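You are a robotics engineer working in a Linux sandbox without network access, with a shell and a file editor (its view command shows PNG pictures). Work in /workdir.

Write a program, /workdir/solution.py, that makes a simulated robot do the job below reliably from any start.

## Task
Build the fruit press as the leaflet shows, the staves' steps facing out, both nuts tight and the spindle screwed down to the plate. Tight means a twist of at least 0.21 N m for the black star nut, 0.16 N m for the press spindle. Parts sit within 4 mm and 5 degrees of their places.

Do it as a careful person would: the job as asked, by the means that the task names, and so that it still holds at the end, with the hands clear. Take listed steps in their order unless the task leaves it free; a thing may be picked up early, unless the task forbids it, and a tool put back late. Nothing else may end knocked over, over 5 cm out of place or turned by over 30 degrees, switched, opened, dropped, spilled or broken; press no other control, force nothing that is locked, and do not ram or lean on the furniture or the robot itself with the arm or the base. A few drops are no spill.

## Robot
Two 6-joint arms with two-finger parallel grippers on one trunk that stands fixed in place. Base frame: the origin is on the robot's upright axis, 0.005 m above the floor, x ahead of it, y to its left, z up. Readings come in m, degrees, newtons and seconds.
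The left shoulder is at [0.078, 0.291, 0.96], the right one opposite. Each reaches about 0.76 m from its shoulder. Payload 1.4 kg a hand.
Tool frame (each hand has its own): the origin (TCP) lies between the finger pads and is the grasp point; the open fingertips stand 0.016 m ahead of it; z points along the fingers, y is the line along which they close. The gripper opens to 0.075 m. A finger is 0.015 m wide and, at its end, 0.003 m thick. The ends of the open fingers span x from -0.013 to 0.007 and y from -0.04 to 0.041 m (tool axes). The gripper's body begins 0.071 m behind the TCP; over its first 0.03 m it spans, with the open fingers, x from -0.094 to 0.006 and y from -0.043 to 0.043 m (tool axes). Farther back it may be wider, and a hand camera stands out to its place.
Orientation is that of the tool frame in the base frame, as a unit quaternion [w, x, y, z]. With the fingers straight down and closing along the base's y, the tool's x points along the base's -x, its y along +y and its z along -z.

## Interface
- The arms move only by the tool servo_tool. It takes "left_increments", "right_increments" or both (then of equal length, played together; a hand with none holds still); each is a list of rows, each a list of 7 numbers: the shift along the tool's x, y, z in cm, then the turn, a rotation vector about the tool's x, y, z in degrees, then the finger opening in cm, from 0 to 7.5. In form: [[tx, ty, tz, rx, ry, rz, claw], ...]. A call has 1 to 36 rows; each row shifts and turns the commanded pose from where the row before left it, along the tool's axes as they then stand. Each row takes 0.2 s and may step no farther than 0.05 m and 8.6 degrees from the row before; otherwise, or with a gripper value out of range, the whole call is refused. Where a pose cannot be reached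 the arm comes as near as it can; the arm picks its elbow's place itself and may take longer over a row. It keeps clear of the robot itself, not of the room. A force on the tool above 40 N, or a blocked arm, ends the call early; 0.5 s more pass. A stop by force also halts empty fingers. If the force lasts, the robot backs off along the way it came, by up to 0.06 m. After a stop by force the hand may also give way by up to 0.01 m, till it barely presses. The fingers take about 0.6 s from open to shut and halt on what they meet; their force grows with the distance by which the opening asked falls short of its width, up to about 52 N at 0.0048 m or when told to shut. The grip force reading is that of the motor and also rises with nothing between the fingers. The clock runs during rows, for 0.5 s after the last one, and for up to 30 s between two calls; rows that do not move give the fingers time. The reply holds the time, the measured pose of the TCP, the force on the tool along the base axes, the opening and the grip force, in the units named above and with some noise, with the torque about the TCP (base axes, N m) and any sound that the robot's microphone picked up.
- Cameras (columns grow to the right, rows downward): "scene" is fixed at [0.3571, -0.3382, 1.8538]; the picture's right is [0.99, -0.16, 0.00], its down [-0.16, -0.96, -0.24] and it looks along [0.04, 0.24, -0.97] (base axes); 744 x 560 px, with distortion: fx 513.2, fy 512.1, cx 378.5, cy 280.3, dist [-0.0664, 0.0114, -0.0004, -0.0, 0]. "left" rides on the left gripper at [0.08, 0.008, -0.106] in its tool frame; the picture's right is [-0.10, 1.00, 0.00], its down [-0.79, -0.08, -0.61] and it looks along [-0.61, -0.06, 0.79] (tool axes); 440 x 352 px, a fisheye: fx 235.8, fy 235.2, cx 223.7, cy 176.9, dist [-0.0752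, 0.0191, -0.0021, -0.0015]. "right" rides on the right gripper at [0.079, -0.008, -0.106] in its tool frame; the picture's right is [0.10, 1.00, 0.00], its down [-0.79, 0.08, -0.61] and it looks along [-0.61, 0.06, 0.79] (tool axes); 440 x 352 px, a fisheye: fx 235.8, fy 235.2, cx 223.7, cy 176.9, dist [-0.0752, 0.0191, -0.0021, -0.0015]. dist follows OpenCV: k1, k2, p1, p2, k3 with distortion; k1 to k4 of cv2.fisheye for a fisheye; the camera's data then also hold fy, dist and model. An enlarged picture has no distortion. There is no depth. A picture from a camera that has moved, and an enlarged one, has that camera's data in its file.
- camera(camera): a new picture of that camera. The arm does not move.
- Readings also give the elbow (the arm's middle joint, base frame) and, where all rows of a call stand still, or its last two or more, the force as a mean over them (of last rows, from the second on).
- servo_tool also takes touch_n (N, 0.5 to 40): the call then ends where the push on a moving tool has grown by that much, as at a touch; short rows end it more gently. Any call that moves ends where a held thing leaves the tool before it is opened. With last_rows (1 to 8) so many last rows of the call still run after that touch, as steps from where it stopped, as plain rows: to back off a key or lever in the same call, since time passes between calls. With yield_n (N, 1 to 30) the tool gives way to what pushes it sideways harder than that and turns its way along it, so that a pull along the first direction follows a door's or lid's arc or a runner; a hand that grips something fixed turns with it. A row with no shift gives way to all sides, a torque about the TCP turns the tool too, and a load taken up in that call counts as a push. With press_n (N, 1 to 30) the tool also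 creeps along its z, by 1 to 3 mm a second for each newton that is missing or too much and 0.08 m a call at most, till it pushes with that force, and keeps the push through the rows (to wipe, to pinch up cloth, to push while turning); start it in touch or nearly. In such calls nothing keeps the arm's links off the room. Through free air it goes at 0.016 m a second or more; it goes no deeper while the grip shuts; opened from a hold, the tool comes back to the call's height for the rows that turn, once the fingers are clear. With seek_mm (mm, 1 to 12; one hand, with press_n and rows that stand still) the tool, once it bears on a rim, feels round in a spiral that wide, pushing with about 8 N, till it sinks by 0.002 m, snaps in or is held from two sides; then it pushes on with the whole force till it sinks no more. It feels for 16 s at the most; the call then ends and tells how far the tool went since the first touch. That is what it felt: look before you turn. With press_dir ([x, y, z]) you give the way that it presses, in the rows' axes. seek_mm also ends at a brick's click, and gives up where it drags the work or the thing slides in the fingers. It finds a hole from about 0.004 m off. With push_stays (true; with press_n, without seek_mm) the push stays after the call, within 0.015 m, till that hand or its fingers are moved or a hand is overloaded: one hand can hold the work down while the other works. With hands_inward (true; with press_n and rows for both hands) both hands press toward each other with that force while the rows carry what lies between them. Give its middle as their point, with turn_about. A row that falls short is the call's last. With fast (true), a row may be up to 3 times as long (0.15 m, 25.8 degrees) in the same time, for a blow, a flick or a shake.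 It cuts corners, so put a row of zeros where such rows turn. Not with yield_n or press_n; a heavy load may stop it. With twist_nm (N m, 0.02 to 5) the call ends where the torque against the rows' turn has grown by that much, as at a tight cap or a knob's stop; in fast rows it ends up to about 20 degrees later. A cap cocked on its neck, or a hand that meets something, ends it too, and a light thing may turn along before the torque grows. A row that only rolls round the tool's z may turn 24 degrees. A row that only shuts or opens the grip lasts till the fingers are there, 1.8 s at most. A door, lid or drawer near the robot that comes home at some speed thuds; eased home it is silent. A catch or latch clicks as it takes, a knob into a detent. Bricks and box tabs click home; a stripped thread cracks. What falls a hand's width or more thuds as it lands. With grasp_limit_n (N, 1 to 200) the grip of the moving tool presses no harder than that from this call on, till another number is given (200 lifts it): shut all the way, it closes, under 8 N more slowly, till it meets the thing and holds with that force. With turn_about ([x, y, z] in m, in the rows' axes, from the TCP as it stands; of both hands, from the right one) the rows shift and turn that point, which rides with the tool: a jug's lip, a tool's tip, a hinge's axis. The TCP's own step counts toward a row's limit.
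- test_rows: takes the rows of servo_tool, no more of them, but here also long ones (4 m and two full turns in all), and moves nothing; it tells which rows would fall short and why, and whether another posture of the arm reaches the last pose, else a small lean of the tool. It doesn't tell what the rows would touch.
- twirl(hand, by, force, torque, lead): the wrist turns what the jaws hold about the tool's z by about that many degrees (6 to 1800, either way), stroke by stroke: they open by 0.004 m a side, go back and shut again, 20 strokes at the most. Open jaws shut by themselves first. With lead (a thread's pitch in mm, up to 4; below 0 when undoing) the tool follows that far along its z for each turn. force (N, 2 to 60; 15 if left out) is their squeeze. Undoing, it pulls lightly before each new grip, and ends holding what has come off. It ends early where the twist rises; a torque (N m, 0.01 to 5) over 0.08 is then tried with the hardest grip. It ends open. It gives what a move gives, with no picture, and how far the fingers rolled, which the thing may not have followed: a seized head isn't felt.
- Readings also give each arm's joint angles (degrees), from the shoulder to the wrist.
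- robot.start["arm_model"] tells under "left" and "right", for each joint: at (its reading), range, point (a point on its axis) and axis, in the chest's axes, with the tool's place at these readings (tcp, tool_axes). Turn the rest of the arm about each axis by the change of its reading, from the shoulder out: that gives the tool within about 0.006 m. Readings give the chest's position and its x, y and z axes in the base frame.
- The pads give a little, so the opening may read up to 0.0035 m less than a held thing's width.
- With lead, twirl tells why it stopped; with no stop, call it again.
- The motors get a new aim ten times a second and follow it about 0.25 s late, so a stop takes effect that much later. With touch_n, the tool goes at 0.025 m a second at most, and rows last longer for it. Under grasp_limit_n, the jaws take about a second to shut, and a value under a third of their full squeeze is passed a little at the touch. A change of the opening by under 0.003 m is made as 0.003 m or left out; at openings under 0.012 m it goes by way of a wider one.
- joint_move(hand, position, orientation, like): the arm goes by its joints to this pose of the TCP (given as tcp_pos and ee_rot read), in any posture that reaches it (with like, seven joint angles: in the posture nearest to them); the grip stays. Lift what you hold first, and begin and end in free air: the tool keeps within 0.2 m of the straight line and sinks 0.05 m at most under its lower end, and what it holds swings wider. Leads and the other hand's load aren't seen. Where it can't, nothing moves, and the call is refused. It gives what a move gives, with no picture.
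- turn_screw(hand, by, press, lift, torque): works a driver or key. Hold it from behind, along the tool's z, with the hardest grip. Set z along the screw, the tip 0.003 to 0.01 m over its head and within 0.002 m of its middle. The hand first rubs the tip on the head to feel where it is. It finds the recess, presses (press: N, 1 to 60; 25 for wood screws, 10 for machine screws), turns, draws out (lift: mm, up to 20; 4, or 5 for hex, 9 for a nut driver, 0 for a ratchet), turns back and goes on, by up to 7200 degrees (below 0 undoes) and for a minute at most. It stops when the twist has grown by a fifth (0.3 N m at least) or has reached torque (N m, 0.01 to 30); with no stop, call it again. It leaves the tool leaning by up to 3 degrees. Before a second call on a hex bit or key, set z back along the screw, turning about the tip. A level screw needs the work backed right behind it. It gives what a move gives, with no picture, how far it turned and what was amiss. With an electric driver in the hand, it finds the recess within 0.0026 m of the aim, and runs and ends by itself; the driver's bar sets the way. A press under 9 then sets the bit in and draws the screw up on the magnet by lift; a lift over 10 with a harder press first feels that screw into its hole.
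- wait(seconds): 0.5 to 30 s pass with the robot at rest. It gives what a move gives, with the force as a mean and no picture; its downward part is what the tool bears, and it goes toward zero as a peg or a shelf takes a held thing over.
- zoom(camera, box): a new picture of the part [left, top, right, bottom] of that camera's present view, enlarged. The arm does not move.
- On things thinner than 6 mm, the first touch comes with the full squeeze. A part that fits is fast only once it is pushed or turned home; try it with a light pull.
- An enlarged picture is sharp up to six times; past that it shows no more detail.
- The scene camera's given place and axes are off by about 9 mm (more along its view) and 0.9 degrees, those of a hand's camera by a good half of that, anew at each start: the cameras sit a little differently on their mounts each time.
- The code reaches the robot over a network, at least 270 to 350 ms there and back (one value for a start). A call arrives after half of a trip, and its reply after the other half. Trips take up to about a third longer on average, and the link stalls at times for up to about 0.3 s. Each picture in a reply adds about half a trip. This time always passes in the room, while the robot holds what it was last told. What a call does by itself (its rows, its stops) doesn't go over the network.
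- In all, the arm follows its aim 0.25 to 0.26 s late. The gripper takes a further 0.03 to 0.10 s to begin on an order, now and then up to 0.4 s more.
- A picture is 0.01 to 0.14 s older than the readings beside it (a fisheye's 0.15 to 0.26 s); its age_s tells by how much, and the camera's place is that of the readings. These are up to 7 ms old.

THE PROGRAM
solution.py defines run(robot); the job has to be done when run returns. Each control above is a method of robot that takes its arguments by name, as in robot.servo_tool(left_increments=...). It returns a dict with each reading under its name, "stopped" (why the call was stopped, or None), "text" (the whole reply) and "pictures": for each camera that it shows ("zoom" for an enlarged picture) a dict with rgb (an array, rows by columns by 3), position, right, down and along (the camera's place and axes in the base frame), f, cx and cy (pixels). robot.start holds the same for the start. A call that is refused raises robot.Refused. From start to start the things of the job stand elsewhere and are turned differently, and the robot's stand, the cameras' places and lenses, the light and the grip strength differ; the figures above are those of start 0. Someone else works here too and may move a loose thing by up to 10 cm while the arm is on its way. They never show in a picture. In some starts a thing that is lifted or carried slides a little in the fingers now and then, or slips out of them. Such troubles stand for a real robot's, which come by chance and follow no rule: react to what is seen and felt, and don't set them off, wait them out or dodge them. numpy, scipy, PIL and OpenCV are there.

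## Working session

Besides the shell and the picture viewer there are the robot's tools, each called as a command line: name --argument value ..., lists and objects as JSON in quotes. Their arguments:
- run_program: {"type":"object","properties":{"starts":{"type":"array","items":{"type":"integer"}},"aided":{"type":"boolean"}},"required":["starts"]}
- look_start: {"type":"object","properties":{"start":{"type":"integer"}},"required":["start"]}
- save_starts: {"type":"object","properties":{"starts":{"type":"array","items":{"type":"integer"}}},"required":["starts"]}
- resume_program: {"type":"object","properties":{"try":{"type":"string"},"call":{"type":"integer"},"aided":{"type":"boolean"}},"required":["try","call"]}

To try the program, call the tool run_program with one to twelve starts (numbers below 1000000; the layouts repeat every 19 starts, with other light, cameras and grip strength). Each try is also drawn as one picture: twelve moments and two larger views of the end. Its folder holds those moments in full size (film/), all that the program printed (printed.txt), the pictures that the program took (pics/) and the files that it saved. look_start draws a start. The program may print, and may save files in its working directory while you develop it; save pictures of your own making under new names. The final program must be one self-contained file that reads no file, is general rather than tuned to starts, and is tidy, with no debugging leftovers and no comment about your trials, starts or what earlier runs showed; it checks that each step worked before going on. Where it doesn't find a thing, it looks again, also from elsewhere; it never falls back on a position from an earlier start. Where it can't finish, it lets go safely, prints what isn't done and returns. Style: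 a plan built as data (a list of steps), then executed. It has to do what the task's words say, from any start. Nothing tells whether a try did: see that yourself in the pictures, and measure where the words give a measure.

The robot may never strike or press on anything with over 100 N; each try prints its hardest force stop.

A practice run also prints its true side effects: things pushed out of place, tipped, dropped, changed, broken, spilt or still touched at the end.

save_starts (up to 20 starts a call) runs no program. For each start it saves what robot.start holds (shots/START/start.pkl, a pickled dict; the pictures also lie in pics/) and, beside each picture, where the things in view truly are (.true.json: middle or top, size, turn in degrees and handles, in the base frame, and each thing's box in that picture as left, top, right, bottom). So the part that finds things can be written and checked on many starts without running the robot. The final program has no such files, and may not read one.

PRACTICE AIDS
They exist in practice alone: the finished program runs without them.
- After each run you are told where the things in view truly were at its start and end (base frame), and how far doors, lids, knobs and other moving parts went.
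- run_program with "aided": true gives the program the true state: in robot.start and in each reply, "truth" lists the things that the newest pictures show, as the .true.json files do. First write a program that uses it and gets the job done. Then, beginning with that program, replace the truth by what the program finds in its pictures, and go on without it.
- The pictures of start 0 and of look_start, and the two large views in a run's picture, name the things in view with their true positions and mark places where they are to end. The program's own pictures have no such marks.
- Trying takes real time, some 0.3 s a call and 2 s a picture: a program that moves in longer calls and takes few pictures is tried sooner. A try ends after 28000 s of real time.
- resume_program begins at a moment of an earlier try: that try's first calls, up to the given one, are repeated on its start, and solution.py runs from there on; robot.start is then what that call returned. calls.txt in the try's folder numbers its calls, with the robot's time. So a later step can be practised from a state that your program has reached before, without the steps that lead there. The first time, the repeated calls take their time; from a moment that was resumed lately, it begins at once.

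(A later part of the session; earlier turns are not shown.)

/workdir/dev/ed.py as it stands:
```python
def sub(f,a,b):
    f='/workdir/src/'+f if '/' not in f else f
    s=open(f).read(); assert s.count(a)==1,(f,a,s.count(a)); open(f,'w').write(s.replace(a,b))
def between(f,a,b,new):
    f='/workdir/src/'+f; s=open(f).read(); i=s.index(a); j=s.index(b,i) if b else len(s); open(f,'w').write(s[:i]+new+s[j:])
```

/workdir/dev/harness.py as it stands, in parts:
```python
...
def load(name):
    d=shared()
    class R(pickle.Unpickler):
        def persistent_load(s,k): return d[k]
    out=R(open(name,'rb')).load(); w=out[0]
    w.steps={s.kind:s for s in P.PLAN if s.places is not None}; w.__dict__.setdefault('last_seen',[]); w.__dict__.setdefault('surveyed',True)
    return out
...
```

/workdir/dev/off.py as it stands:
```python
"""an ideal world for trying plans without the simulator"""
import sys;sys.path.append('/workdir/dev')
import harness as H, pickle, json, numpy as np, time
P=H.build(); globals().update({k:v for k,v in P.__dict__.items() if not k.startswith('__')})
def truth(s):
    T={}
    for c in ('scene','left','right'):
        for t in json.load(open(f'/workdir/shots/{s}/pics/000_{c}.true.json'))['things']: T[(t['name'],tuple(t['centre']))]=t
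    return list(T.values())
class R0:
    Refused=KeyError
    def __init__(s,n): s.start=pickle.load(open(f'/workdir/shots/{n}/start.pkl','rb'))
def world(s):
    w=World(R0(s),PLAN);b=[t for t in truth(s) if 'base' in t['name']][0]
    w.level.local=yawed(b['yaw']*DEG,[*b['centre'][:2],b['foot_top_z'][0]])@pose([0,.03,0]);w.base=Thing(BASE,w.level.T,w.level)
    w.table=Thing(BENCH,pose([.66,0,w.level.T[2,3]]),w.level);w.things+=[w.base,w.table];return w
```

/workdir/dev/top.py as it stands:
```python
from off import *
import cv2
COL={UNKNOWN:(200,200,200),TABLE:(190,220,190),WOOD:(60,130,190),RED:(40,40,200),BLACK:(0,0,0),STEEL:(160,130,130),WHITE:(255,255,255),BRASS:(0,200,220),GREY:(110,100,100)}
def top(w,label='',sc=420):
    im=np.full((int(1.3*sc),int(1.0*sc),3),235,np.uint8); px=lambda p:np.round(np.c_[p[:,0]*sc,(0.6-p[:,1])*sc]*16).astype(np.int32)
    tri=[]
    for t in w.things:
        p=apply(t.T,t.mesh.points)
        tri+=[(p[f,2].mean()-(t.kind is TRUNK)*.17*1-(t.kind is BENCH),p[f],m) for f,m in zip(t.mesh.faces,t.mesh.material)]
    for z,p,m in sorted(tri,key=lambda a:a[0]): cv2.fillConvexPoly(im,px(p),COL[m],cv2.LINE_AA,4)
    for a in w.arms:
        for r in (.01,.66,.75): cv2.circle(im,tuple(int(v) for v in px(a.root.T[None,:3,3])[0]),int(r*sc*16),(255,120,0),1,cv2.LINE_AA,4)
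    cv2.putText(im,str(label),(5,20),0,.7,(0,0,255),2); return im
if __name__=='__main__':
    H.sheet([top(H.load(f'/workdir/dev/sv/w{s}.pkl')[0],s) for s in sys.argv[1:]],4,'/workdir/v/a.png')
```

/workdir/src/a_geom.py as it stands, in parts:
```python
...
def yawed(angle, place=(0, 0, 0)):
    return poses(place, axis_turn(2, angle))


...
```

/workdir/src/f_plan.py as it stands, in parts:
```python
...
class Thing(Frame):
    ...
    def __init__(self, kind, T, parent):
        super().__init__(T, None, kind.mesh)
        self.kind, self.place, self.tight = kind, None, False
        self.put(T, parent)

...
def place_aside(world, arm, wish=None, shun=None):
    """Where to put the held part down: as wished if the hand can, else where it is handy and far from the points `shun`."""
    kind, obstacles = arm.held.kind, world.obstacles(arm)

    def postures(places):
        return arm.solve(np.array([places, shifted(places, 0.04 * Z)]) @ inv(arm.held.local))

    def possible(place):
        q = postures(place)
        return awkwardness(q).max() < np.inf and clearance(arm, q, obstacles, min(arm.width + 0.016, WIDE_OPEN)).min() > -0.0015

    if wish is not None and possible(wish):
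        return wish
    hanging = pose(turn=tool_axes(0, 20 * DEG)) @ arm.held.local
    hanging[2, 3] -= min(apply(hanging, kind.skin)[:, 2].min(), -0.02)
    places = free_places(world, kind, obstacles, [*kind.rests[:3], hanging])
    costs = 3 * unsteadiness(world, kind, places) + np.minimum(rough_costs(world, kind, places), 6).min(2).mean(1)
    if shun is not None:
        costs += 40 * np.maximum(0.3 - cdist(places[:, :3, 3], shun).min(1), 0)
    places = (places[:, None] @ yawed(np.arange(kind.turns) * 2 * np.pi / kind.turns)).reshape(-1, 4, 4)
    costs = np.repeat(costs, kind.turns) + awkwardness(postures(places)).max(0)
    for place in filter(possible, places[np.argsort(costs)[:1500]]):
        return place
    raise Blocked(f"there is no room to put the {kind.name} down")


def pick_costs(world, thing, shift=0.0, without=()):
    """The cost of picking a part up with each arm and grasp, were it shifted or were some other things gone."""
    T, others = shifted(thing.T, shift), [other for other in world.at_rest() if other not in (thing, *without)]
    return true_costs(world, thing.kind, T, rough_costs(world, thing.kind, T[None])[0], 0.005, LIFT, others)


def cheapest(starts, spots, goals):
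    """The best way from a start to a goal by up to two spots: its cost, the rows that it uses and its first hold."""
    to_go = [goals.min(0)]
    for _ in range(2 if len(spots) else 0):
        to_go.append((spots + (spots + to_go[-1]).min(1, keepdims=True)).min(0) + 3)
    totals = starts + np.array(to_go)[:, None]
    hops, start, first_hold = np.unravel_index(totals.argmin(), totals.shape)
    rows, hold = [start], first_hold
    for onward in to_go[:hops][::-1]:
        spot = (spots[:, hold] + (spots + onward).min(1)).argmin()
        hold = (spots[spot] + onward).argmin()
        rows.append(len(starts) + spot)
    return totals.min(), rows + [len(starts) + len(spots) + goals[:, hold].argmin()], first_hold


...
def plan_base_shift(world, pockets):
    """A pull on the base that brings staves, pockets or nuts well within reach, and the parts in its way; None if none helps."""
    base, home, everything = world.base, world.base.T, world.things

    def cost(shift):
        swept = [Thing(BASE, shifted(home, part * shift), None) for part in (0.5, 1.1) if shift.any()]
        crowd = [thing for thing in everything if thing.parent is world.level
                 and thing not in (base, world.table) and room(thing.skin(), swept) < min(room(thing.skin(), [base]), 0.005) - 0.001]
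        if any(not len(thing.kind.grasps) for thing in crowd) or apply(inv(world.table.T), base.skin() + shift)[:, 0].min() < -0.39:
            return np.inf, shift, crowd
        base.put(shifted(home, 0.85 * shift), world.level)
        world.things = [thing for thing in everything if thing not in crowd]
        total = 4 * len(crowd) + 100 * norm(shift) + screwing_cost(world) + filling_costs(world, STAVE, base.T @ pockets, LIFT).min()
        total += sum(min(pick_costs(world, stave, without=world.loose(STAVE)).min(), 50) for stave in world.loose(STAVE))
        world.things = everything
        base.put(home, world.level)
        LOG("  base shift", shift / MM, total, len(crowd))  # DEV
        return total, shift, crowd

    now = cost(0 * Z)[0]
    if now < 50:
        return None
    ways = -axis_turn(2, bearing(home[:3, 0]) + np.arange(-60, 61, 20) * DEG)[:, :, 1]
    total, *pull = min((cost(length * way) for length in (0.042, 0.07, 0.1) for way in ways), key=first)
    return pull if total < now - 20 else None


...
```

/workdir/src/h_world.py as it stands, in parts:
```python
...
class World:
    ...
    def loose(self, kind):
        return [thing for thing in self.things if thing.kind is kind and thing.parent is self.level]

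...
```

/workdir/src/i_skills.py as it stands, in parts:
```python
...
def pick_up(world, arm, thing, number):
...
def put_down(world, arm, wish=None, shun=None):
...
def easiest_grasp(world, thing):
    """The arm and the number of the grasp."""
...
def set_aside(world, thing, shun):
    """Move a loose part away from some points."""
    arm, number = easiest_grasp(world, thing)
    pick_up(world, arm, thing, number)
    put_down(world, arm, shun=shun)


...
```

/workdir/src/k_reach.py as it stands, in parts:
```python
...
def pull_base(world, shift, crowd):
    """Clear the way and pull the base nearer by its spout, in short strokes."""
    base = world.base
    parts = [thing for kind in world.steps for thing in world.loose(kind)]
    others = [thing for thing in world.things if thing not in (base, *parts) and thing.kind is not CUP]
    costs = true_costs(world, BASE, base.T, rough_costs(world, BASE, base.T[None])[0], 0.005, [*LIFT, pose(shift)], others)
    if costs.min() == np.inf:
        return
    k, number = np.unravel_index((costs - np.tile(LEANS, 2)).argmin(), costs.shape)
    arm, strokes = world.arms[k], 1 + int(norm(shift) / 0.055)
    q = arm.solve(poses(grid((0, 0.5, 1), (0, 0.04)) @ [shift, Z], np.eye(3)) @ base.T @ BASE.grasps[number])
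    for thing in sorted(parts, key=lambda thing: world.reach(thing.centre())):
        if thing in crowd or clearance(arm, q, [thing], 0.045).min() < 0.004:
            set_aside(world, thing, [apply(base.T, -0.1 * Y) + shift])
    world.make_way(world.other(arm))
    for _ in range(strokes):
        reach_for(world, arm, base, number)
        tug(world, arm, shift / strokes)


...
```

View /workdir/v/f843.png

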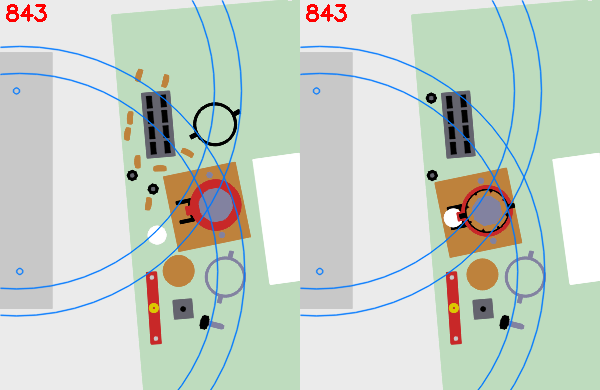

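```bash
cd /workdir/dev; python - <<'E'
from ed import *
sub('f_plan.py',"self.kind, self.place, self.tight = kind, None, False","self.kind, self.place, self.tight, self.vacated = kind, None, False, []")
sub('f_plan.py',"""    places = (places[:, None] @ yawed(np.arange(kind.turns)""","""    costs += 12 * sum(norm(places[:, :3, 3] - spot, axis=1) < 0.07 for spot in arm.held.vacated)
    places = (places[:, None] @ yawed(np.arange(kind.turns)""")
sub('i_skills.py',"""    arm, number = easiest_grasp(world, thing)
    pick_up(world, arm, thing, number)
    put_down(world, arm, shun=shun)""","""    arm, number = easiest_grasp(world, thing)
    thing.vacated.append(thing.T[:3, 3])
    pick_up(world, arm, thing, number)
    put_down(world, arm, shun=shun)""")
sub('f_plan.py','''def cheapest(''','''def movable(world):
    """The loose parts that can be picked up, at least once the other loose parts are gone."""
    parts = [thing for kind in world.steps for thing in world.loose(kind)]
    return [thing for thing in parts if pick_costs(world, thing, without=parts).min() < 8]


def cheapest(''')
sub('f_plan.py',"base, home, everything = world.base, world.base.T, world.things","base, home, everything, parts = world.base, world.base.T, world.things, set(movable(world))")
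sub('f_plan.py',"if any(not len(thing.kind.grasps) for thing in crowd) or","if not parts.issuperset(crowd) or")
sub('k_reach.py',"""    base = world.base
    parts = [thing for kind in world.steps for thing in world.loose(kind)]
""","""    base, parts = world.base, movable(world)
""")
sub('./harness.py',"w.__dict__.setdefault('surveyed',True)","w.__dict__.setdefault('surveyed',True); [t.__dict__.setdefault('vacated',[]) for t in w.things]")
E
cat > t.py <<'E'
from off import *
w=H.load('sv/f841.pkl')[0]; s=w.loose(STEEL_HOOP)[0]
print([t.kind.name for t in movable(w)]); print(pick_costs(w,s).min(),[(o.kind.name,pick_costs(w,s,without=[o]).min()) for o in movable(w) if o.kind is not STAVE])
E
python t.py; python /workdir/fz | cut -c1-420 | grep -v "^84[13]\|^\[(\|get at the steel\|steel hoop does not"
```

```text
['stave', 'stave', 'stave', 'stave', 'stave', 'stave', 'stave', 'stave', 'black hoop', 'plate', 'crossbar', 'nut', 'nut', 'spindle']
inf [('black hoop', np.float64(inf)), ('plate', np.float64(inf)), ('crossbar', np.float64(inf)), ('nut', np.float64(inf)), ('nut', np.float64(inf)), ('spindle', np.float64(inf))]
32 of 34
```

View /workdir/v/f841.png

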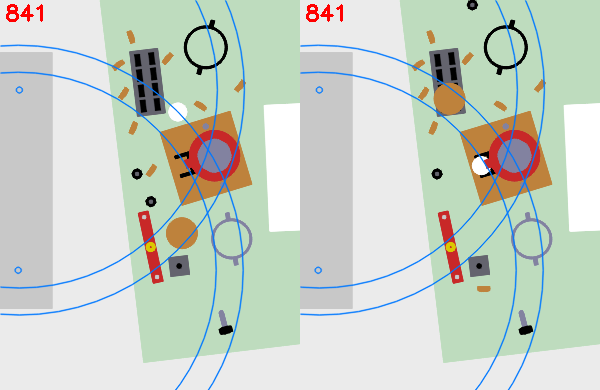

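```bash
sleep 500; python /workdir/fz | cut -c1-420 | grep -v "^84[13]\|^\[(\|get at the steel\|steel hoop does not"
```

```text
47 of 52
846[n56 dr:bla] cupR staR(0.9) HALT 450s {}
854[n64] cupR staL(1.5) staL(1.5) blaL blaL plaR plaR plaR plaR plaR plaR plaR plaR
855[n65 mv:sta] cupR staL(2.5) plaL <drag>~fell staL(1.5) plaL plaL(2.5) <drag>~fell <drag> staL(4.0) plaL <drag> <drag> <drag> nutL
    !no hand can bring the black hoop to its place['insert:314', 'fetch:180', 'take:164', 'free_part:120'] Not done: the black hoop round the staves' feet; the steel h 347s {}
```

```bash
cd /workdir; pgrep -af mock.py; cat dev/cfg.json; ls; ls src dev; wc -l src/*.py; python fz 2>/dev/null | tail -20
```

```text
18777 timeout 7000 python mock.py 795 798 817 818 819 820 821 822 823 824 825 826 827 828 829 830 831 832 833 835 836 837 838 839 840 841 842 843 844 845 846 847 848 849 850 851 852 853 854 855 856 857 858 859 860 861 862 863 864 865 866 867 868
{"short":true,"full":[],"drop":{},"upto":11}
dev
fz
lg
lr
mont.py
mt.py
old
ov.py
pics
runs
shots
solution.py
src
start0
tab.py
tab2.py
tr
v
versions
dev:
__pycache__
armcal.py
build.py
c_vision_old.py
cal.pkl
cal1.pkl
cal2.pkl
cfg.json
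collect_cal.py
det.py
ed.py
fitarm.py
fitarm2.py
fitbase.py
fitbase2.py
fitbase3.py
fitfinger.py
fuzz.py
harness.py
jobcost.py
k0.py
lib.py
man.py
mock.py
off.py
plans.py
plot.py
runner.py
runner_all.py
runner_survey.py
runner_tight.py
shapes.py
stands.py
stat.py
stock.py
sv
swingstat.py
t.py
t2.py
t3.py
t4.py
t5.py
t6.py
t7.py
t8.py
top.py

src:
a_geom.py
b_models.py
c_vision.py
d_kin.py
e_arm.py
f_plan.py
g_find.py
h_world.py
i_skills.py
j_screw.py
k_reach.py
z_main.py
   200 src/a_geom.py
   173 src/b_models.py
   430 src/c_vision.py
    83 src/d_kin.py
   273 src/e_arm.py
   363 src/f_plan.py
   105 src/g_find.py
   377 src/h_world.py
   340 src/i_skills.py
   129 src/j_screw.py
   119 src/k_reach.py
   102 src/z_main.py
  2694 total
47 of 52
841[n51 dr:cup] cupL <pull_base> nutL plaL
    !no hand can get at the steel hoop['<lambda>:44', 'pull_base:21', 'set_aside:149', 'easiest_grasp:142'] <pull_base> <pull_base> <pull_base> <pull_base> <pull_base> <pull_base> <pull_base> <pull_base> Not done: stave 1 in its pocket, step outward; stave 2 in it 231s {'put_down/set_aside rack': -5}
843[n53 mv:sta dr:ste] cupR <pull_base> nutL basR basR blaL blaR plaR plaR plaR plaR plaR plaR plaR plaR
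    !the steel hoop does not come to hand['run:86', 'insert:314', 'fetch:180', 'take:174'] plaR plaR plaR plaR plaR plaR plaR plaR plaR plaR plaR plaR plaR plaR plaR plaR plaR plaR plaR plaR plaR plaR plaR plaR plaR plaR plaR plaR plaR plaR plaR plaR plaR plaR plaR plaR plaR plaR plaR plaR plaR plaR plaR plaR plaR plaR plaR plaR plaR plaR plaR plaR plaR plaR plaR plaR plaR plaR plaR plaR plaR plaR plaR plaR Not done: the steel hoop on the staves' steps; the plate in  134s {'put_down/set_aside stave': -6}
846[n56 dr:bla] cupR staR(0.9) HALT 450s {}
854[n64] cupR staL(1.5) staL(1.5) blaL blaL plaR plaR plaR plaR plaR plaR plaR plaR
    !the steel hoop does not come to hand['run:86', 'insert:314', 'fetch:180', 'take:174'] plaR plaR plaR plaR plaR plaR plaR plaR plaR plaR plaR plaR plaR plaR plaR plaR plaR plaR plaR plaR plaR plaR plaR plaR plaR plaR plaR plaR plaR plaR plaR plaR plaR plaR plaR plaR plaR plaR plaR plaR plaR plaR plaR plaR plaR plaR plaR plaR plaR plaR plaR plaR plaR plaR plaR plaR plaR plaR plaR plaR plaR plaR plaR plaR Not done: the steel hoop on the staves' steps; the plate in  170s {}
855[n65 mv:sta] cupR staL(2.5) plaL <drag>~fell staL(1.5) plaL plaL(2.5) <drag>~fell <drag> staL(4.0) plaL <drag> <drag> <drag> nutL
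    !no hand can bring the black hoop to its place['insert:314', 'fetch:180', 'take:164', 'free_part:120'] Not done: the black hoop round the staves' feet; the steel h 347s {}
[('795', '71', "{'put_down/set_aside stave': -4}"), ('822', '102', "{'put_down/set_aside rack': -5}"), ('823', '38', "{'lift/pick_up rack': -11, 'lift/pick_up spindle holder': -15}"), ('820', '282', "{'lift/pick_up rack': -12}"), ('832', '48', "{'lift/pick_up rack': -13}"), ('827', '305', "{'lift/pick_up base': -6}"), ('835', '195', "{'put_down/rake_near rack': -5, 'lift/pick_up rack': -4}"), ('839', '218', "{'put_down/rake_near rack': -5}"), ('842', '34', "{'lift/pick_up rack': -11, 'lift/pick_up spindle holder': -15}"), ('851', '58', "{'lift/pick_up rack': -13}"), ('853', '44', "{'lift/pick_up spindle holder': -16}"), ('861', '42', "{'lift/pick_up rack': -11, 'lift/pick_up spindle holder': -15}"), ('865', '100', "{'put_down/set_aside rack': -5}")]
```

```bash
cd /workdir; pkill -f mock.py; sleep 1; cp /tmp/fuzz.txt /tmp/fuzz_prev.txt; cat fz; grep -n "fuzz.txt" -r dev/*.py | head; cd dev; (timeout 3000 python mock.py 841 843 854 846 855 869 870 871 > /tmp/fuzz.txt 2>&1 &) ; cd ..; cat src/a_geom.py src/b_models.py
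```

```text
#!/usr/bin/env python3
import re,sys
t=open(sys.argv[1] if sys.argv[1:] else '/tmp/fuzz.txt').read()
R=re.split(r'\n(?= ?\d)',t.strip()); ok=[r for r in R if ' OK ' in r]
print(len(ok),'of',len(R))
for r in R:
    if ' OK ' not in r or '!' in r: print(re.sub(r' \(?[lr]\b','',r)[:620])
print([(r.split('[')[0],re.search(r'(\d+)s \{',r)[1],r[r.rindex('{'):]) for r in ok if not r.endswith('{}') or int(re.search(r'(\d+)s \{',r)[1])>300])
import contextlib
import itertools
import operator
from collections import Counter, namedtuple

import cv2
import numpy as np
from scipy import ndimage
from scipy.sparse.csgraph import dijkstra
from scipy.spatial.distance import cdist
from scipy.spatial.transform import Rotation

MM = 1e-3
DEG = np.pi / 180
X, Y, Z = np.eye(3)
HANDS = ("left", "right")
inv = np.linalg.inv
norm = np.linalg.norm
first = operator.itemgetter(0)


# ---------------------------------------------------------------- poses and meshes

def rot(vector):
    return cv2.Rodrigues(np.array(vector, float))[0]


def rotvec(matrix):
    return Rotation.from_matrix(matrix).as_rotvec()


def pose(place=(0, 0, 0), turn=None):
    T = np.eye(4)
    T[:3, 3] = place
    if turn is not None:
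        T[:3, :3] = turn if np.ndim(turn) == 2 else rot(turn)
    return T


def apply(T, points):
    return np.asarray(points) @ np.swapaxes(T[..., :3, :3], -1, -2) + (
        T[..., None, :3, 3] if np.ndim(points) > 1 else T[..., :3, 3])


def shifted(T, by):
    T = T.copy()
    T[..., :3, 3] += by
    return T


def turn_about(point, vector):
    R = rot(vector)
    return pose(point - R @ point, R)


def twist(T):
    return np.r_[T[:3, 3], rotvec(T[:3, :3])]


def unit(v):
    return v / (norm(v, axis=-1, keepdims=True) + 1e-12)


def wrap(angle, period=2 * np.pi):
    return (angle + period / 2) % period - period / 2


def bearing(v):
    return np.arctan2(v[..., 1], v[..., 0])


def adjoint(T):
    A = np.zeros((6, 6))
    A[:3, :3] = A[3:, 3:] = T[:3, :3]
    x, y, z = T[:3, 3]
    A[:3, 3:] = np.array([[0, -z, y], [z, 0, -x], [-y, x, 0]]) @ T[:3, :3]
    return A


def axis_turn(axis, angle):
    R = np.zeros(np.shape(angle) + (3, 3))
    i, j = (axis + 1) % 3, (axis + 2) % 3
    R[..., axis, axis] = 1
    R[..., i, i] = R[..., j, j] = np.cos(angle)
    R[..., j, i] = np.sin(angle)
    R[..., i, j] = -R[..., j, i]
    return R


def poses(place, R):
    T = np.zeros(np.broadcast_shapes(np.shape(place)[:-1], R.shape[:-2]) + (4, 4))
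    T[..., :3, :3], T[..., :3, 3], T[..., 3, 3] = R, place, 1
    return T


def yawed(angle, place=(0, 0, 0)):
    return poses(place, axis_turn(2, angle))


def tool_axes(heading, lean, roll=0.0):
    """Fingers down, swung up by `lean` toward `heading`, then rolled about themselves."""
    return axis_turn(2, heading) @ axis_turn(1, np.pi - np.asarray(lean)) @ axis_turn(2, roll)


def grid(*values):
    return np.stack(np.meshgrid(*values, indexing="ij"), -1).reshape(-1, len(values))


UNKNOWN, TABLE, WOOD, RED, BLACK, STEEL, WHITE, BRASS, GREY, GLOSS = range(10)


def loft(rings, material, closed=False):
    """A solid through equal-sized rings of points (mm): (vertices, triangles, material)."""
    rings = np.array(rings, float) * MM
    k, n = rings.shape[:2]
    index = np.arange(k * n).reshape(k, n)
    a, b = (index, np.roll(index, -1, 0)) if closed else (index[:-1], index[1:])
    c, d = np.roll(b, -1, 1), np.roll(a, -1, 1)
    faces = [np.stack([a, b, c], -1).reshape(-1, 3), np.stack([a, c, d], -1).reshape(-1, 3)]
    points = rings.reshape(-1, 3)
    if not closed:
        points = np.vstack([points, rings[0].mean(0), rings[-1].mean(0)])
        faces.append(np.c_[index[0], np.roll(index[0], -1), np.full(n, k * n)])
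        faces.append(np.c_[np.roll(index[-1], -1), index[-1], np.full(n, k * n + 1)])
    faces = np.vstack(faces)
    return points, faces if np.linalg.det(points[faces]).sum() > 0 else faces[:, ::-1], material


def column(profile, material, n=32, at=(0, 0), phase=0.0):
    """A turned solid from (radius, height) pairs."""
    a = (np.arange(n) + phase) * 2 * np.pi / n
    return loft([np.c_[at[0] + r * np.cos(a), at[1] + r * np.sin(a), np.full(n, z)] for r, z in profile], material)


def ring(section, material, n=48, arc=None):
    """A closed section of (radius, height) pairs swept round the upright axis."""
    angles = np.linspace(*(arc or (0, 360)), n, endpoint=arc is not None) * DEG
    r, z = np.array(section, float).T
    return loft([np.c_[r * np.cos(a), r * np.sin(a), z] for a in angles], material, arc is None)


def tube(r0, r1, z0, z1, material, n=48, arc=None):
    return ring([(r0, z0), (r1, z0), (r1, z1), (r0, z1)], material, n, arc)


def box(x0, x1, y0, y1, z0, z1, material):
    return loft([[(x0, y0, z), (x1, y0, z), (x1, y1, z), (x0, y1, z)] for z in (z0, z1)], material)


class Mesh:
    """Triangles with the edges that can show in a picture."""

    def __init__(self, solids):
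        starts = np.cumsum([0] + [len(s[0]) for s in solids])
        self.points = np.vstack([s[0] for s in solids])
        self.faces = np.vstack([s[1] + k for s, k in zip(solids, starts)])
        self.material = np.concatenate([np.full(len(s[1]), s[2]) for s in solids])
        a, b, c = self.points[self.faces].transpose(1, 0, 2)
        self.normals = unit(np.cross(b - a, c - a) / MM ** 2)
        pairs = np.sort(np.stack([self.faces, np.roll(self.faces, -1, 1)], -1).reshape(-1, 2), 1)
        order = np.lexsort(pairs.T)
        sides = (order // 3).reshape(-1, 2)
        bend = (self.normals[sides[:, 0]] * self.normals[sides[:, 1]]).sum(1)
        keep = bend < np.cos(1 * DEG)
        self.edges, self.sides, self.crease = pairs[order[::2]][keep], sides[keep], bend[keep] < np.cos(28 * DEG)
        self.centre = (self.points.min(0) + self.points.max(0)) / 2
        self.radius = norm(self.points - self.centre, axis=1).max()

    def scatter(self, count):
        """Random points on the faces, with the face that each lies on."""
        rng = np.random.default_rng(0)
        a, b, c = corners = self.points[self.faces].transpose(1, 0, 2)
        area = norm(np.cross(b - a, c - a), axis=1)
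        face = rng.choice(len(area), count, p=area / area.sum())
        return np.einsum("nk,knj->nj", rng.dirichlet([1] * 3, count), corners[:, face]), face


def spread_out(points, count):
    """The indices of some of the points that lie far apart."""
    chosen, distance = [], norm(points - points.mean(0), axis=1) + 1e3
    for _ in range(min(count, len(points))):
        chosen.append(distance.argmax())
        distance = np.minimum(distance, norm(points - points[chosen[-1]], axis=1))
    return chosen


def slab(x0, x1, y0, y1, z0, z1, tilt=0):
    """The distance function of a box (mm), which may be tilted about the x axis."""
    c, s = np.cos(tilt * DEG), np.sin(tilt * DEG)
    return lambda x, y, z: beyond((x, x0, x1), (c * y + s * z, y0, y1), (c * z - s * y, z0, z1))


def drum(r0, r1, z0, z1, x0=0, y0=0):
    """The distance function of an upright tube (mm), solid where r0 is 0."""
    return lambda x, y, z: beyond((np.sqrt((x - x0 * MM) ** 2 + (y - y0 * MM) ** 2), r0 or -r1, r1), (z, z0, z1))


def beyond(*limited):
    excess = np.array([np.maximum(low * MM - value, value - high * MM) for value, low, high in limited])
    return norm(np.maximum(excess, 0), axis=0) + np.minimum(excess.max(0), 0)


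# ---------------------------------------------------------------- the things (sizes in mm)

# Sections of a finger in the tool's frame: z, x from, x to, inner face, outer face.
FINGER = np.array([(16, -5.2, 5.0, 0, 2.0), (13.5, -9.3, 7.3, 0, 2.2), (2, -18.4, 6.9, 0, 4.3), (-12, -31.1, 6.9, 0.7, 6.7),
                   (-24, -41.7, 7.2, 1.3, 11.3), (-36, -52.8, 7.2, 2.0, 16.3), (-48, -72.3, 6.8, 2.9, 21.9),
                   (-60, -89.5, 5.1, 3.5, 24.6)])
PAD = np.array([(x, 0, z) for z in range(-8, 17) for x in range(-20, 8)
                if np.interp(-z, -FINGER[:, 0], FINGER[:, 1]) <= x <= np.interp(-z, -FINGER[:, 0], FINGER[:, 2])]) * MM
LEANS = np.arange(-24, 85, 6) * DEG
UPRIGHT, CENTRE = pose(), [(0, 0)]
ROUND, FLATS = range(0, 360, 15), np.arange(22.5, 360, 45)
MAKESHIFT = 2.5  # the cost from which a grasp serves to move a part about, but not to fit it
PASSING = 3.2  # the cost from which a grasp turns into another one as the fingers shut


def tipped(degrees, x, z, spin=0.0):
    """A resting pose, tipped over about the y axis."""
    return pose(np.array([x, 0, z]) * MM, degrees * DEG * Y) @ yawed(spin * DEG)


def grips(places, headings, low, depth, width, cost=0.0, rest=UPRIGHT, short=0):
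    """Grasps from above of a part in one of its resting poses, the fingertips `low` over its foot."""
    found = []
    for place, heading, lean in itertools.product(places, headings, LEANS):
        R = tool_axes(0, lean)
        pad = PAD @ R.T
        patch = pad[pad[:, 2] < pad[:, 2].min() + depth * MM]
        tool = pose([-patch[:, 0].mean() - short * MM, 0, low * MM - pad[:, 2].min()], R)
        found.append((inv(rest) @ yawed(heading * DEG, np.r_[place, 0] * MM) @ tool, width * MM, cost))
    return found


def turning_grips(headings, leans, height, width):
    """Grasps at unusual leans, by which a part that has tipped over can be turned back."""
    return [(poses(height * MM * Z, tool_axes(heading * DEG, lean * DEG)) @ pose(-13 * MM * Z), width * MM, MAKESHIFT)
            for heading in headings for lean in leans]


class Kind:
    """A sort of thing: how it looks, the room it takes, how it can lie and how it can be held.

    Half a turn about one of the axes `flips` leaves it looking much the same.
    """

    def __init__(self, name, solids, bulk, turns=1, mass=0.0, grasps=(), rests=(UPRIGHT,), squeeze=200, flips=()):
        self.name, self.mesh, self.bulk, self.turns = name, Mesh(solids), bulk, turns
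        self.mass, self.rests, self.squeeze = mass, rests, squeeze
        self.flips = [turn_about(self.mesh.centre, np.pi * axis) for axis in flips]
        points, faces = self.mesh.scatter(3000)
        self.skin = points[spread_out(points, int(np.clip(self.mesh.radius * 1100, 30, 120)))]
        normals, materials = self.mesh.normals[faces], self.mesh.material[faces]
        exposed = self.distance(points + np.array([9, 16, 28, 45])[:, None, None] * MM * (normals + Z / 2)).min(0) > -MM
        vague = np.isin(materials, (UNKNOWN, STEEL) if RED in materials else UNKNOWN)
        shown = np.flatnonzero(exposed & (normals[:, 2] > -0.4) & ~vague)[:len(self.skin) + 20]
        self.samples = (points - 1.5 * MM * normals)[shown], normals[shown], materials[shown]
        self.grasps, self.widths, self.costs = (np.array([g[k] for g in grasps]) for k in range(3))

    def distance(self, points):
        coordinates = np.moveaxis(points, -1, 0).copy()
        return np.min([piece(*coordinates) for piece in self.bulk], 0)

    def yaws(self, rest, step):
        """A resting pose, turned about the upright in all ways that look different."""
        return yawed(np.arange(0, 359 * DEG / (self.turns if abs(rest[2, 2]) > 0.999 else 1), step)) @ rest


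def base_solids():
    solids = [box(-125, 125, -149.8, 90.2, 0, 12.2, WOOD), column([(28, 12.2), (26.5, 54)], RED, 24),
              column([(81.8, 54), (81.8, 60)], RED, 48), tube(77.6, 81.85, 54, 70.8, RED, arc=(-83.6, 263.6)),
              ring([(65.3, 60), (70.8, 60), (70.8, 75.9), (66.3, 75.9), (65.3, 74.4)], RED),
              column([(55.8, 60), (55.8, 74.2)], RED, 8, phase=0.5),
              column([(55.8, 74.2), (55.8, 75.2), (54.7, 76.2)], STEEL, 8, phase=0.5),
              box(-11.8, 11.8, -98.3, -77.6, 54, 60, RED), box(-29.5, 29.5, -86.3, -80.3, 12.2, 20, BLACK)]
    for s in (-1, 1):
        solids += [column([(7, 12.2), (7, 178)], STEEL, 20, (102 * s, 0)),
                   column([(3.9, 178), (3.9, 203.5), (2.7, 205)], STEEL, 16, (102 * s, 0)),
                   box(9.1 * s, 11.8 * s, -98.3, -77.6, 54, 70.8, RED),
                   box(29.5 * s, 35.6 * s, -126.3, -80.3, 12.2, 20, BLACK)]
    for k in range(8):
        A, B = axis_turn(2, np.array([k, k + 1]) * np.pi / 4)
        solids.append(loft([[A @ (51.1, w, z), A @ (64, w, z), B @ (64, -w, z), B @ (51.1, -w, z)]
                            for w, z in ((18.4, 60), (18.4, 74.4), (19.4, 75.9))], RED))
    return solids


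def stave_section(z, half, inner, outer):
    x = np.linspace(half, -half, 7)
    return np.c_[np.r_[-half, half, x], np.r_[inner, inner, np.sqrt((58.5 + outer) ** 2 - x * x) - 58.5], np.full(9, z)]


def stave_kind():
    sections = [(0, 18, -6.5, 6.5), (72.8, 18, -6.5, 6.5), (73, 18, -6.5, 2), (91.8, 18, -6.5, 2), (95, 16.5, -5, 0.5)]
    flat = [pose(np.array([0, 47.5 * s, 6.5]) * MM, 90 * DEG * s * X) for s in (1, -1)]
    on_edge = [tipped(90 * s, -47.5 * s, 18) for s in (1, -1)]
    grasps = grips([(0, -2.25)], (0, 180), 77, 15, 8.5) + grips([(0, -3.4)], (90, -90), 78, 14, 36, 0.2, short=4)
    for skew, width, cost in ((20, 21, MAKESHIFT), (35, 28, 4), (47, 32, 4), (58, 35, 5), (78, 36.5, 0.9)):
        grasps += grips([(0, -3)], (skew, -skew, 180 + skew, 180 - skew), 77, 15, width, cost)
    grasps += grips([(0, -2.25)], [turn + skew for turn in (0, 180) for skew in range(-30, 31, 10)], 77, 15, 18, 4, short=14)
    for s, lying, edgewise in zip((1, -1), flat, on_edge):
        grasps += grips([(0, -16 * s)], (90, -90), 2.5, 9, 36, 1.5, lying)
        grasps += grips([(0, -36 * s), (0, 10 * s), (0, 34 * s)], (90, -90), 2.5, 9, 36, MAKESHIFT, lying)
        for skew in (-40, -20, 20, 40):
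            grasps += grips([(0, -20 * s), (0, 20 * s)], (skew + 90, skew - 90), 2.5, 9, 36 + abs(skew) / 1.7, 3 + abs(skew) / 20, lying)
        grasps += grips([(37 * s, -2.25)], (0, 180), 8, 20, 8.5, 1.5, edgewise)
    return Kind("stave", [loft([stave_section(*s) for s in sections], WOOD)],
                [slab(-18, 18, -6.5, 5.5, 0, 73), slab(-18, 18, -6.5, 1.2, 73, 94)], 1, 0.03, grasps,
                [UPRIGHT, *flat, *on_edge], flips=(X, Y, Z))


def hoop_kind(name, inner, outer, lug, material):
    grasps = []
    for s in (-1, 1):
        grasps += grips([(s * (outer + 14), 0)], [90 + 90 * s], 3, 13, 2 * lug)
    for angle in (a for a in range(0, 360, 15) if 25 < a % 180 < 155):
        place = (inner + outer) / 2 * axis_turn(2, angle * DEG)[:2, 0]
        grasps += grips([place], (angle + 90, angle - 90), 3, 13, outer - inner, 0.5)
    lugs = [box(s * (outer - 0.3), s * (outer + 21.4), -lug, lug, 0, 16, material) for s in (-1, 1)]
    bulk = [drum(inner, outer, 0, 16), slab(outer, outer + 21.5, -lug, lug, 0, 16),
            slab(-outer - 21.5, -outer, -lug, lug, 0, 16)]
    return Kind(name, [tube(inner, outer, 0, 16, material, 64), *lugs], bulk, 2, 0.08, grasps)


def spindle_kind():
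    lying, level = tipped(75.2, -45, 4.2, 22.5), tipped(90, -66, 19.1, 22.5)
    grasps = grips(CENTRE, FLATS, 56, 16, 41) + grips([(18.8, 0)], (0, 180), 11, 18, 41, 0.3, lying)
    grasps += turning_grips(FLATS, (-140, -125, 125, 140), 14, 11.2)
    for skew in (-1, 0, 1):
        cost, width = MAKESHIFT + abs(skew), 12 + 9 * abs(skew)
        grasps += grips(CENTRE, 15 * skew + np.array([90, -90]), 27, 11, width, cost, level, short=3)
        grasps += grips([(-27, 0)], 23 * skew + np.array([0, 180]), 3.5, 12, width, cost, lying)
    return Kind("spindle", [column([(3.9, 0), (5.6, 5), (5.6, 60)], STEEL, 20), column([(20.7, 60), (20.7, 72)], BLACK, 8)],
                [drum(0, 6, 0, 60), drum(0, 20.5, 60, 72)], 8, 0.06, grasps, [lying, tipped(180, 0, 72)])


BASE = Kind("base", base_solids(),
            [slab(-125, 125, -150, 90, 0, 12), drum(0, 82, 54, 71), drum(0, 71, 54, 76), drum(0, 28, 12, 54),
             slab(-12, 12, -99, -77, 54, 71), slab(-36, -29.5, -126, -80, 12, 20), slab(29.5, 36, -126, -80, 12, 20),
             *[drum(0, r, 12, top, x) for x in (-102, 102) for r, top in ((7, 178), (4, 206))]],
            grasps=grips([(0, -90)], (90, -90), 58, 12, 23.6))
CUP = Kind("cup", [tube(25.5, 28, 0, 34, WHITE), column([(25.5, 0), (25.5, 2)], WHITE, 48)], [drum(0, 28, 0, 34)],
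           24, 0.03, grips(CENTRE, ROUND, 14, 20, 56) + turning_grips(ROUND, [-42], 17, 56),
           [UPRIGHT, tipped(90, -17, 28)], 15, [Y])
STAVE = stave_kind()
BLACK_HOOP = hoop_kind("black hoop", 66.5, 69.5, 4.6, BLACK)
STEEL_HOOP = hoop_kind("steel hoop", 62.3, 64.9, 4.3, STEEL)
PLATE = Kind("plate", [column([(47.5, 0), (49.5, 2), (49.5, 14)], WOOD, 48), column([(13, 14), (13, 96)], WOOD)],
             [drum(0, 49.5, 0, 14), drum(0, 13, 14, 96)], 24, 0.1,
             grips(CENTRE, ROUND, 78, 18, 26) + grips(CENTRE, ROUND, 84, 12, 26, MAKESHIFT))
BAR = Kind("crossbar", [box(-117.8, 117.8, -15, 15, 0, 16, RED), tube(7.6, 13, 16, 22, BRASS, 24),
                        *[column([(4.3, 15), (4.3, 16.1)], UNKNOWN, 20, (x, 0)) for x in (-102, 102)]],
           [slab(-118, 118, -15, 15, 0, 15), drum(0, 13, 15, 22)], 2, 0.25,
           [grasp for x in (0, -40, 40, -60, 60, -80, 80, -105, 105) for grasp in grips([(x, 0)], (0, 180), 3, 13, 30, (x / 60) ** 2)]
           + grips(CENTRE, [a for a in ROUND if 40 < a % 180 < 140], 17, 5, 26, 2.4))
NUT = Kind("nut", [column([(9, 0), (9, 4.5)], BLACK, 24), column([(15, 4.5), (15, 16)], BLACK, 8),
                   column([(4.35, 15), (4.35, 16.1)], GREY, 16)], [drum(0, 15, 0, 16)],
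           8, 0.015, grips(CENTRE, FLATS, 5, 11, 27.7) + turning_grips(FLATS, [-45], 11, 27.7),
           [UPRIGHT, tipped(90, -8, 13.9, 22.5)], flips=[Y])
SPINDLE = spindle_kind()
HOLDER = Kind("spindle holder", [box(-29.5, 29.5, -29.5, 29.5, 0, 35, GREY), column([(6.5, 34), (6.5, 35.1)], BLACK, 16)],
              [slab(-30, 30, -30, 30, 0, 35)], 4)
RACK_SLOTS = grid(np.array([-1.5, -0.5, 0.5, 1.5]) * 51.3, [-23.5, 23.5])
RACK = Kind("rack", [box(-106.5, 106.5, -45, 45, 0, 25, GREY),
                     *[box(x - 18.6, x + 18.6, y - 7.3, y + 7.3, 24, 25.1, BLACK) for x, y in RACK_SLOTS]],
            [slab(-107, 107, -47, 47, 0, 26)], 2)
SEATS = {(STAVE, RACK): [pose(np.r_[slot, 8] * MM) for slot in RACK_SLOTS], (SPINDLE, HOLDER): [pose(8 * MM * Z)]}
LEAFLET = Kind("leaflet", [loft([[(x, 0, 2), (x, 150, 260), (x, 153, 258), (x, 3, 0)] for x in (-208, 208)], WHITE)],
               [slab(-220, 220, -10, 15, 0, 310, -30), slab(-220, 220, 70, 190, 0, 130)])
BENCH = Kind("table", [box(-360, 360, -650, 650, -30, 0, TABLE)], [slab(-365, 900, -1500, 1500, -300, 0)], 2)
TRUNK = Kind("trunk", [box(-70, 170, -425, 425, 835, 893, UNKNOWN), column([(30, 893), (30, 1650)], UNKNOWN, 8, (-30, 0))],
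             [slab(-70, 175, -430, 430, 825, 900), drum(0, 45, 0, 1700, -30), drum(0, 100, 0, 850),
              drum(0, 55, 890, 1010, 60, -300), drum(0, 55, 890, 1010, 60, 300)])
```

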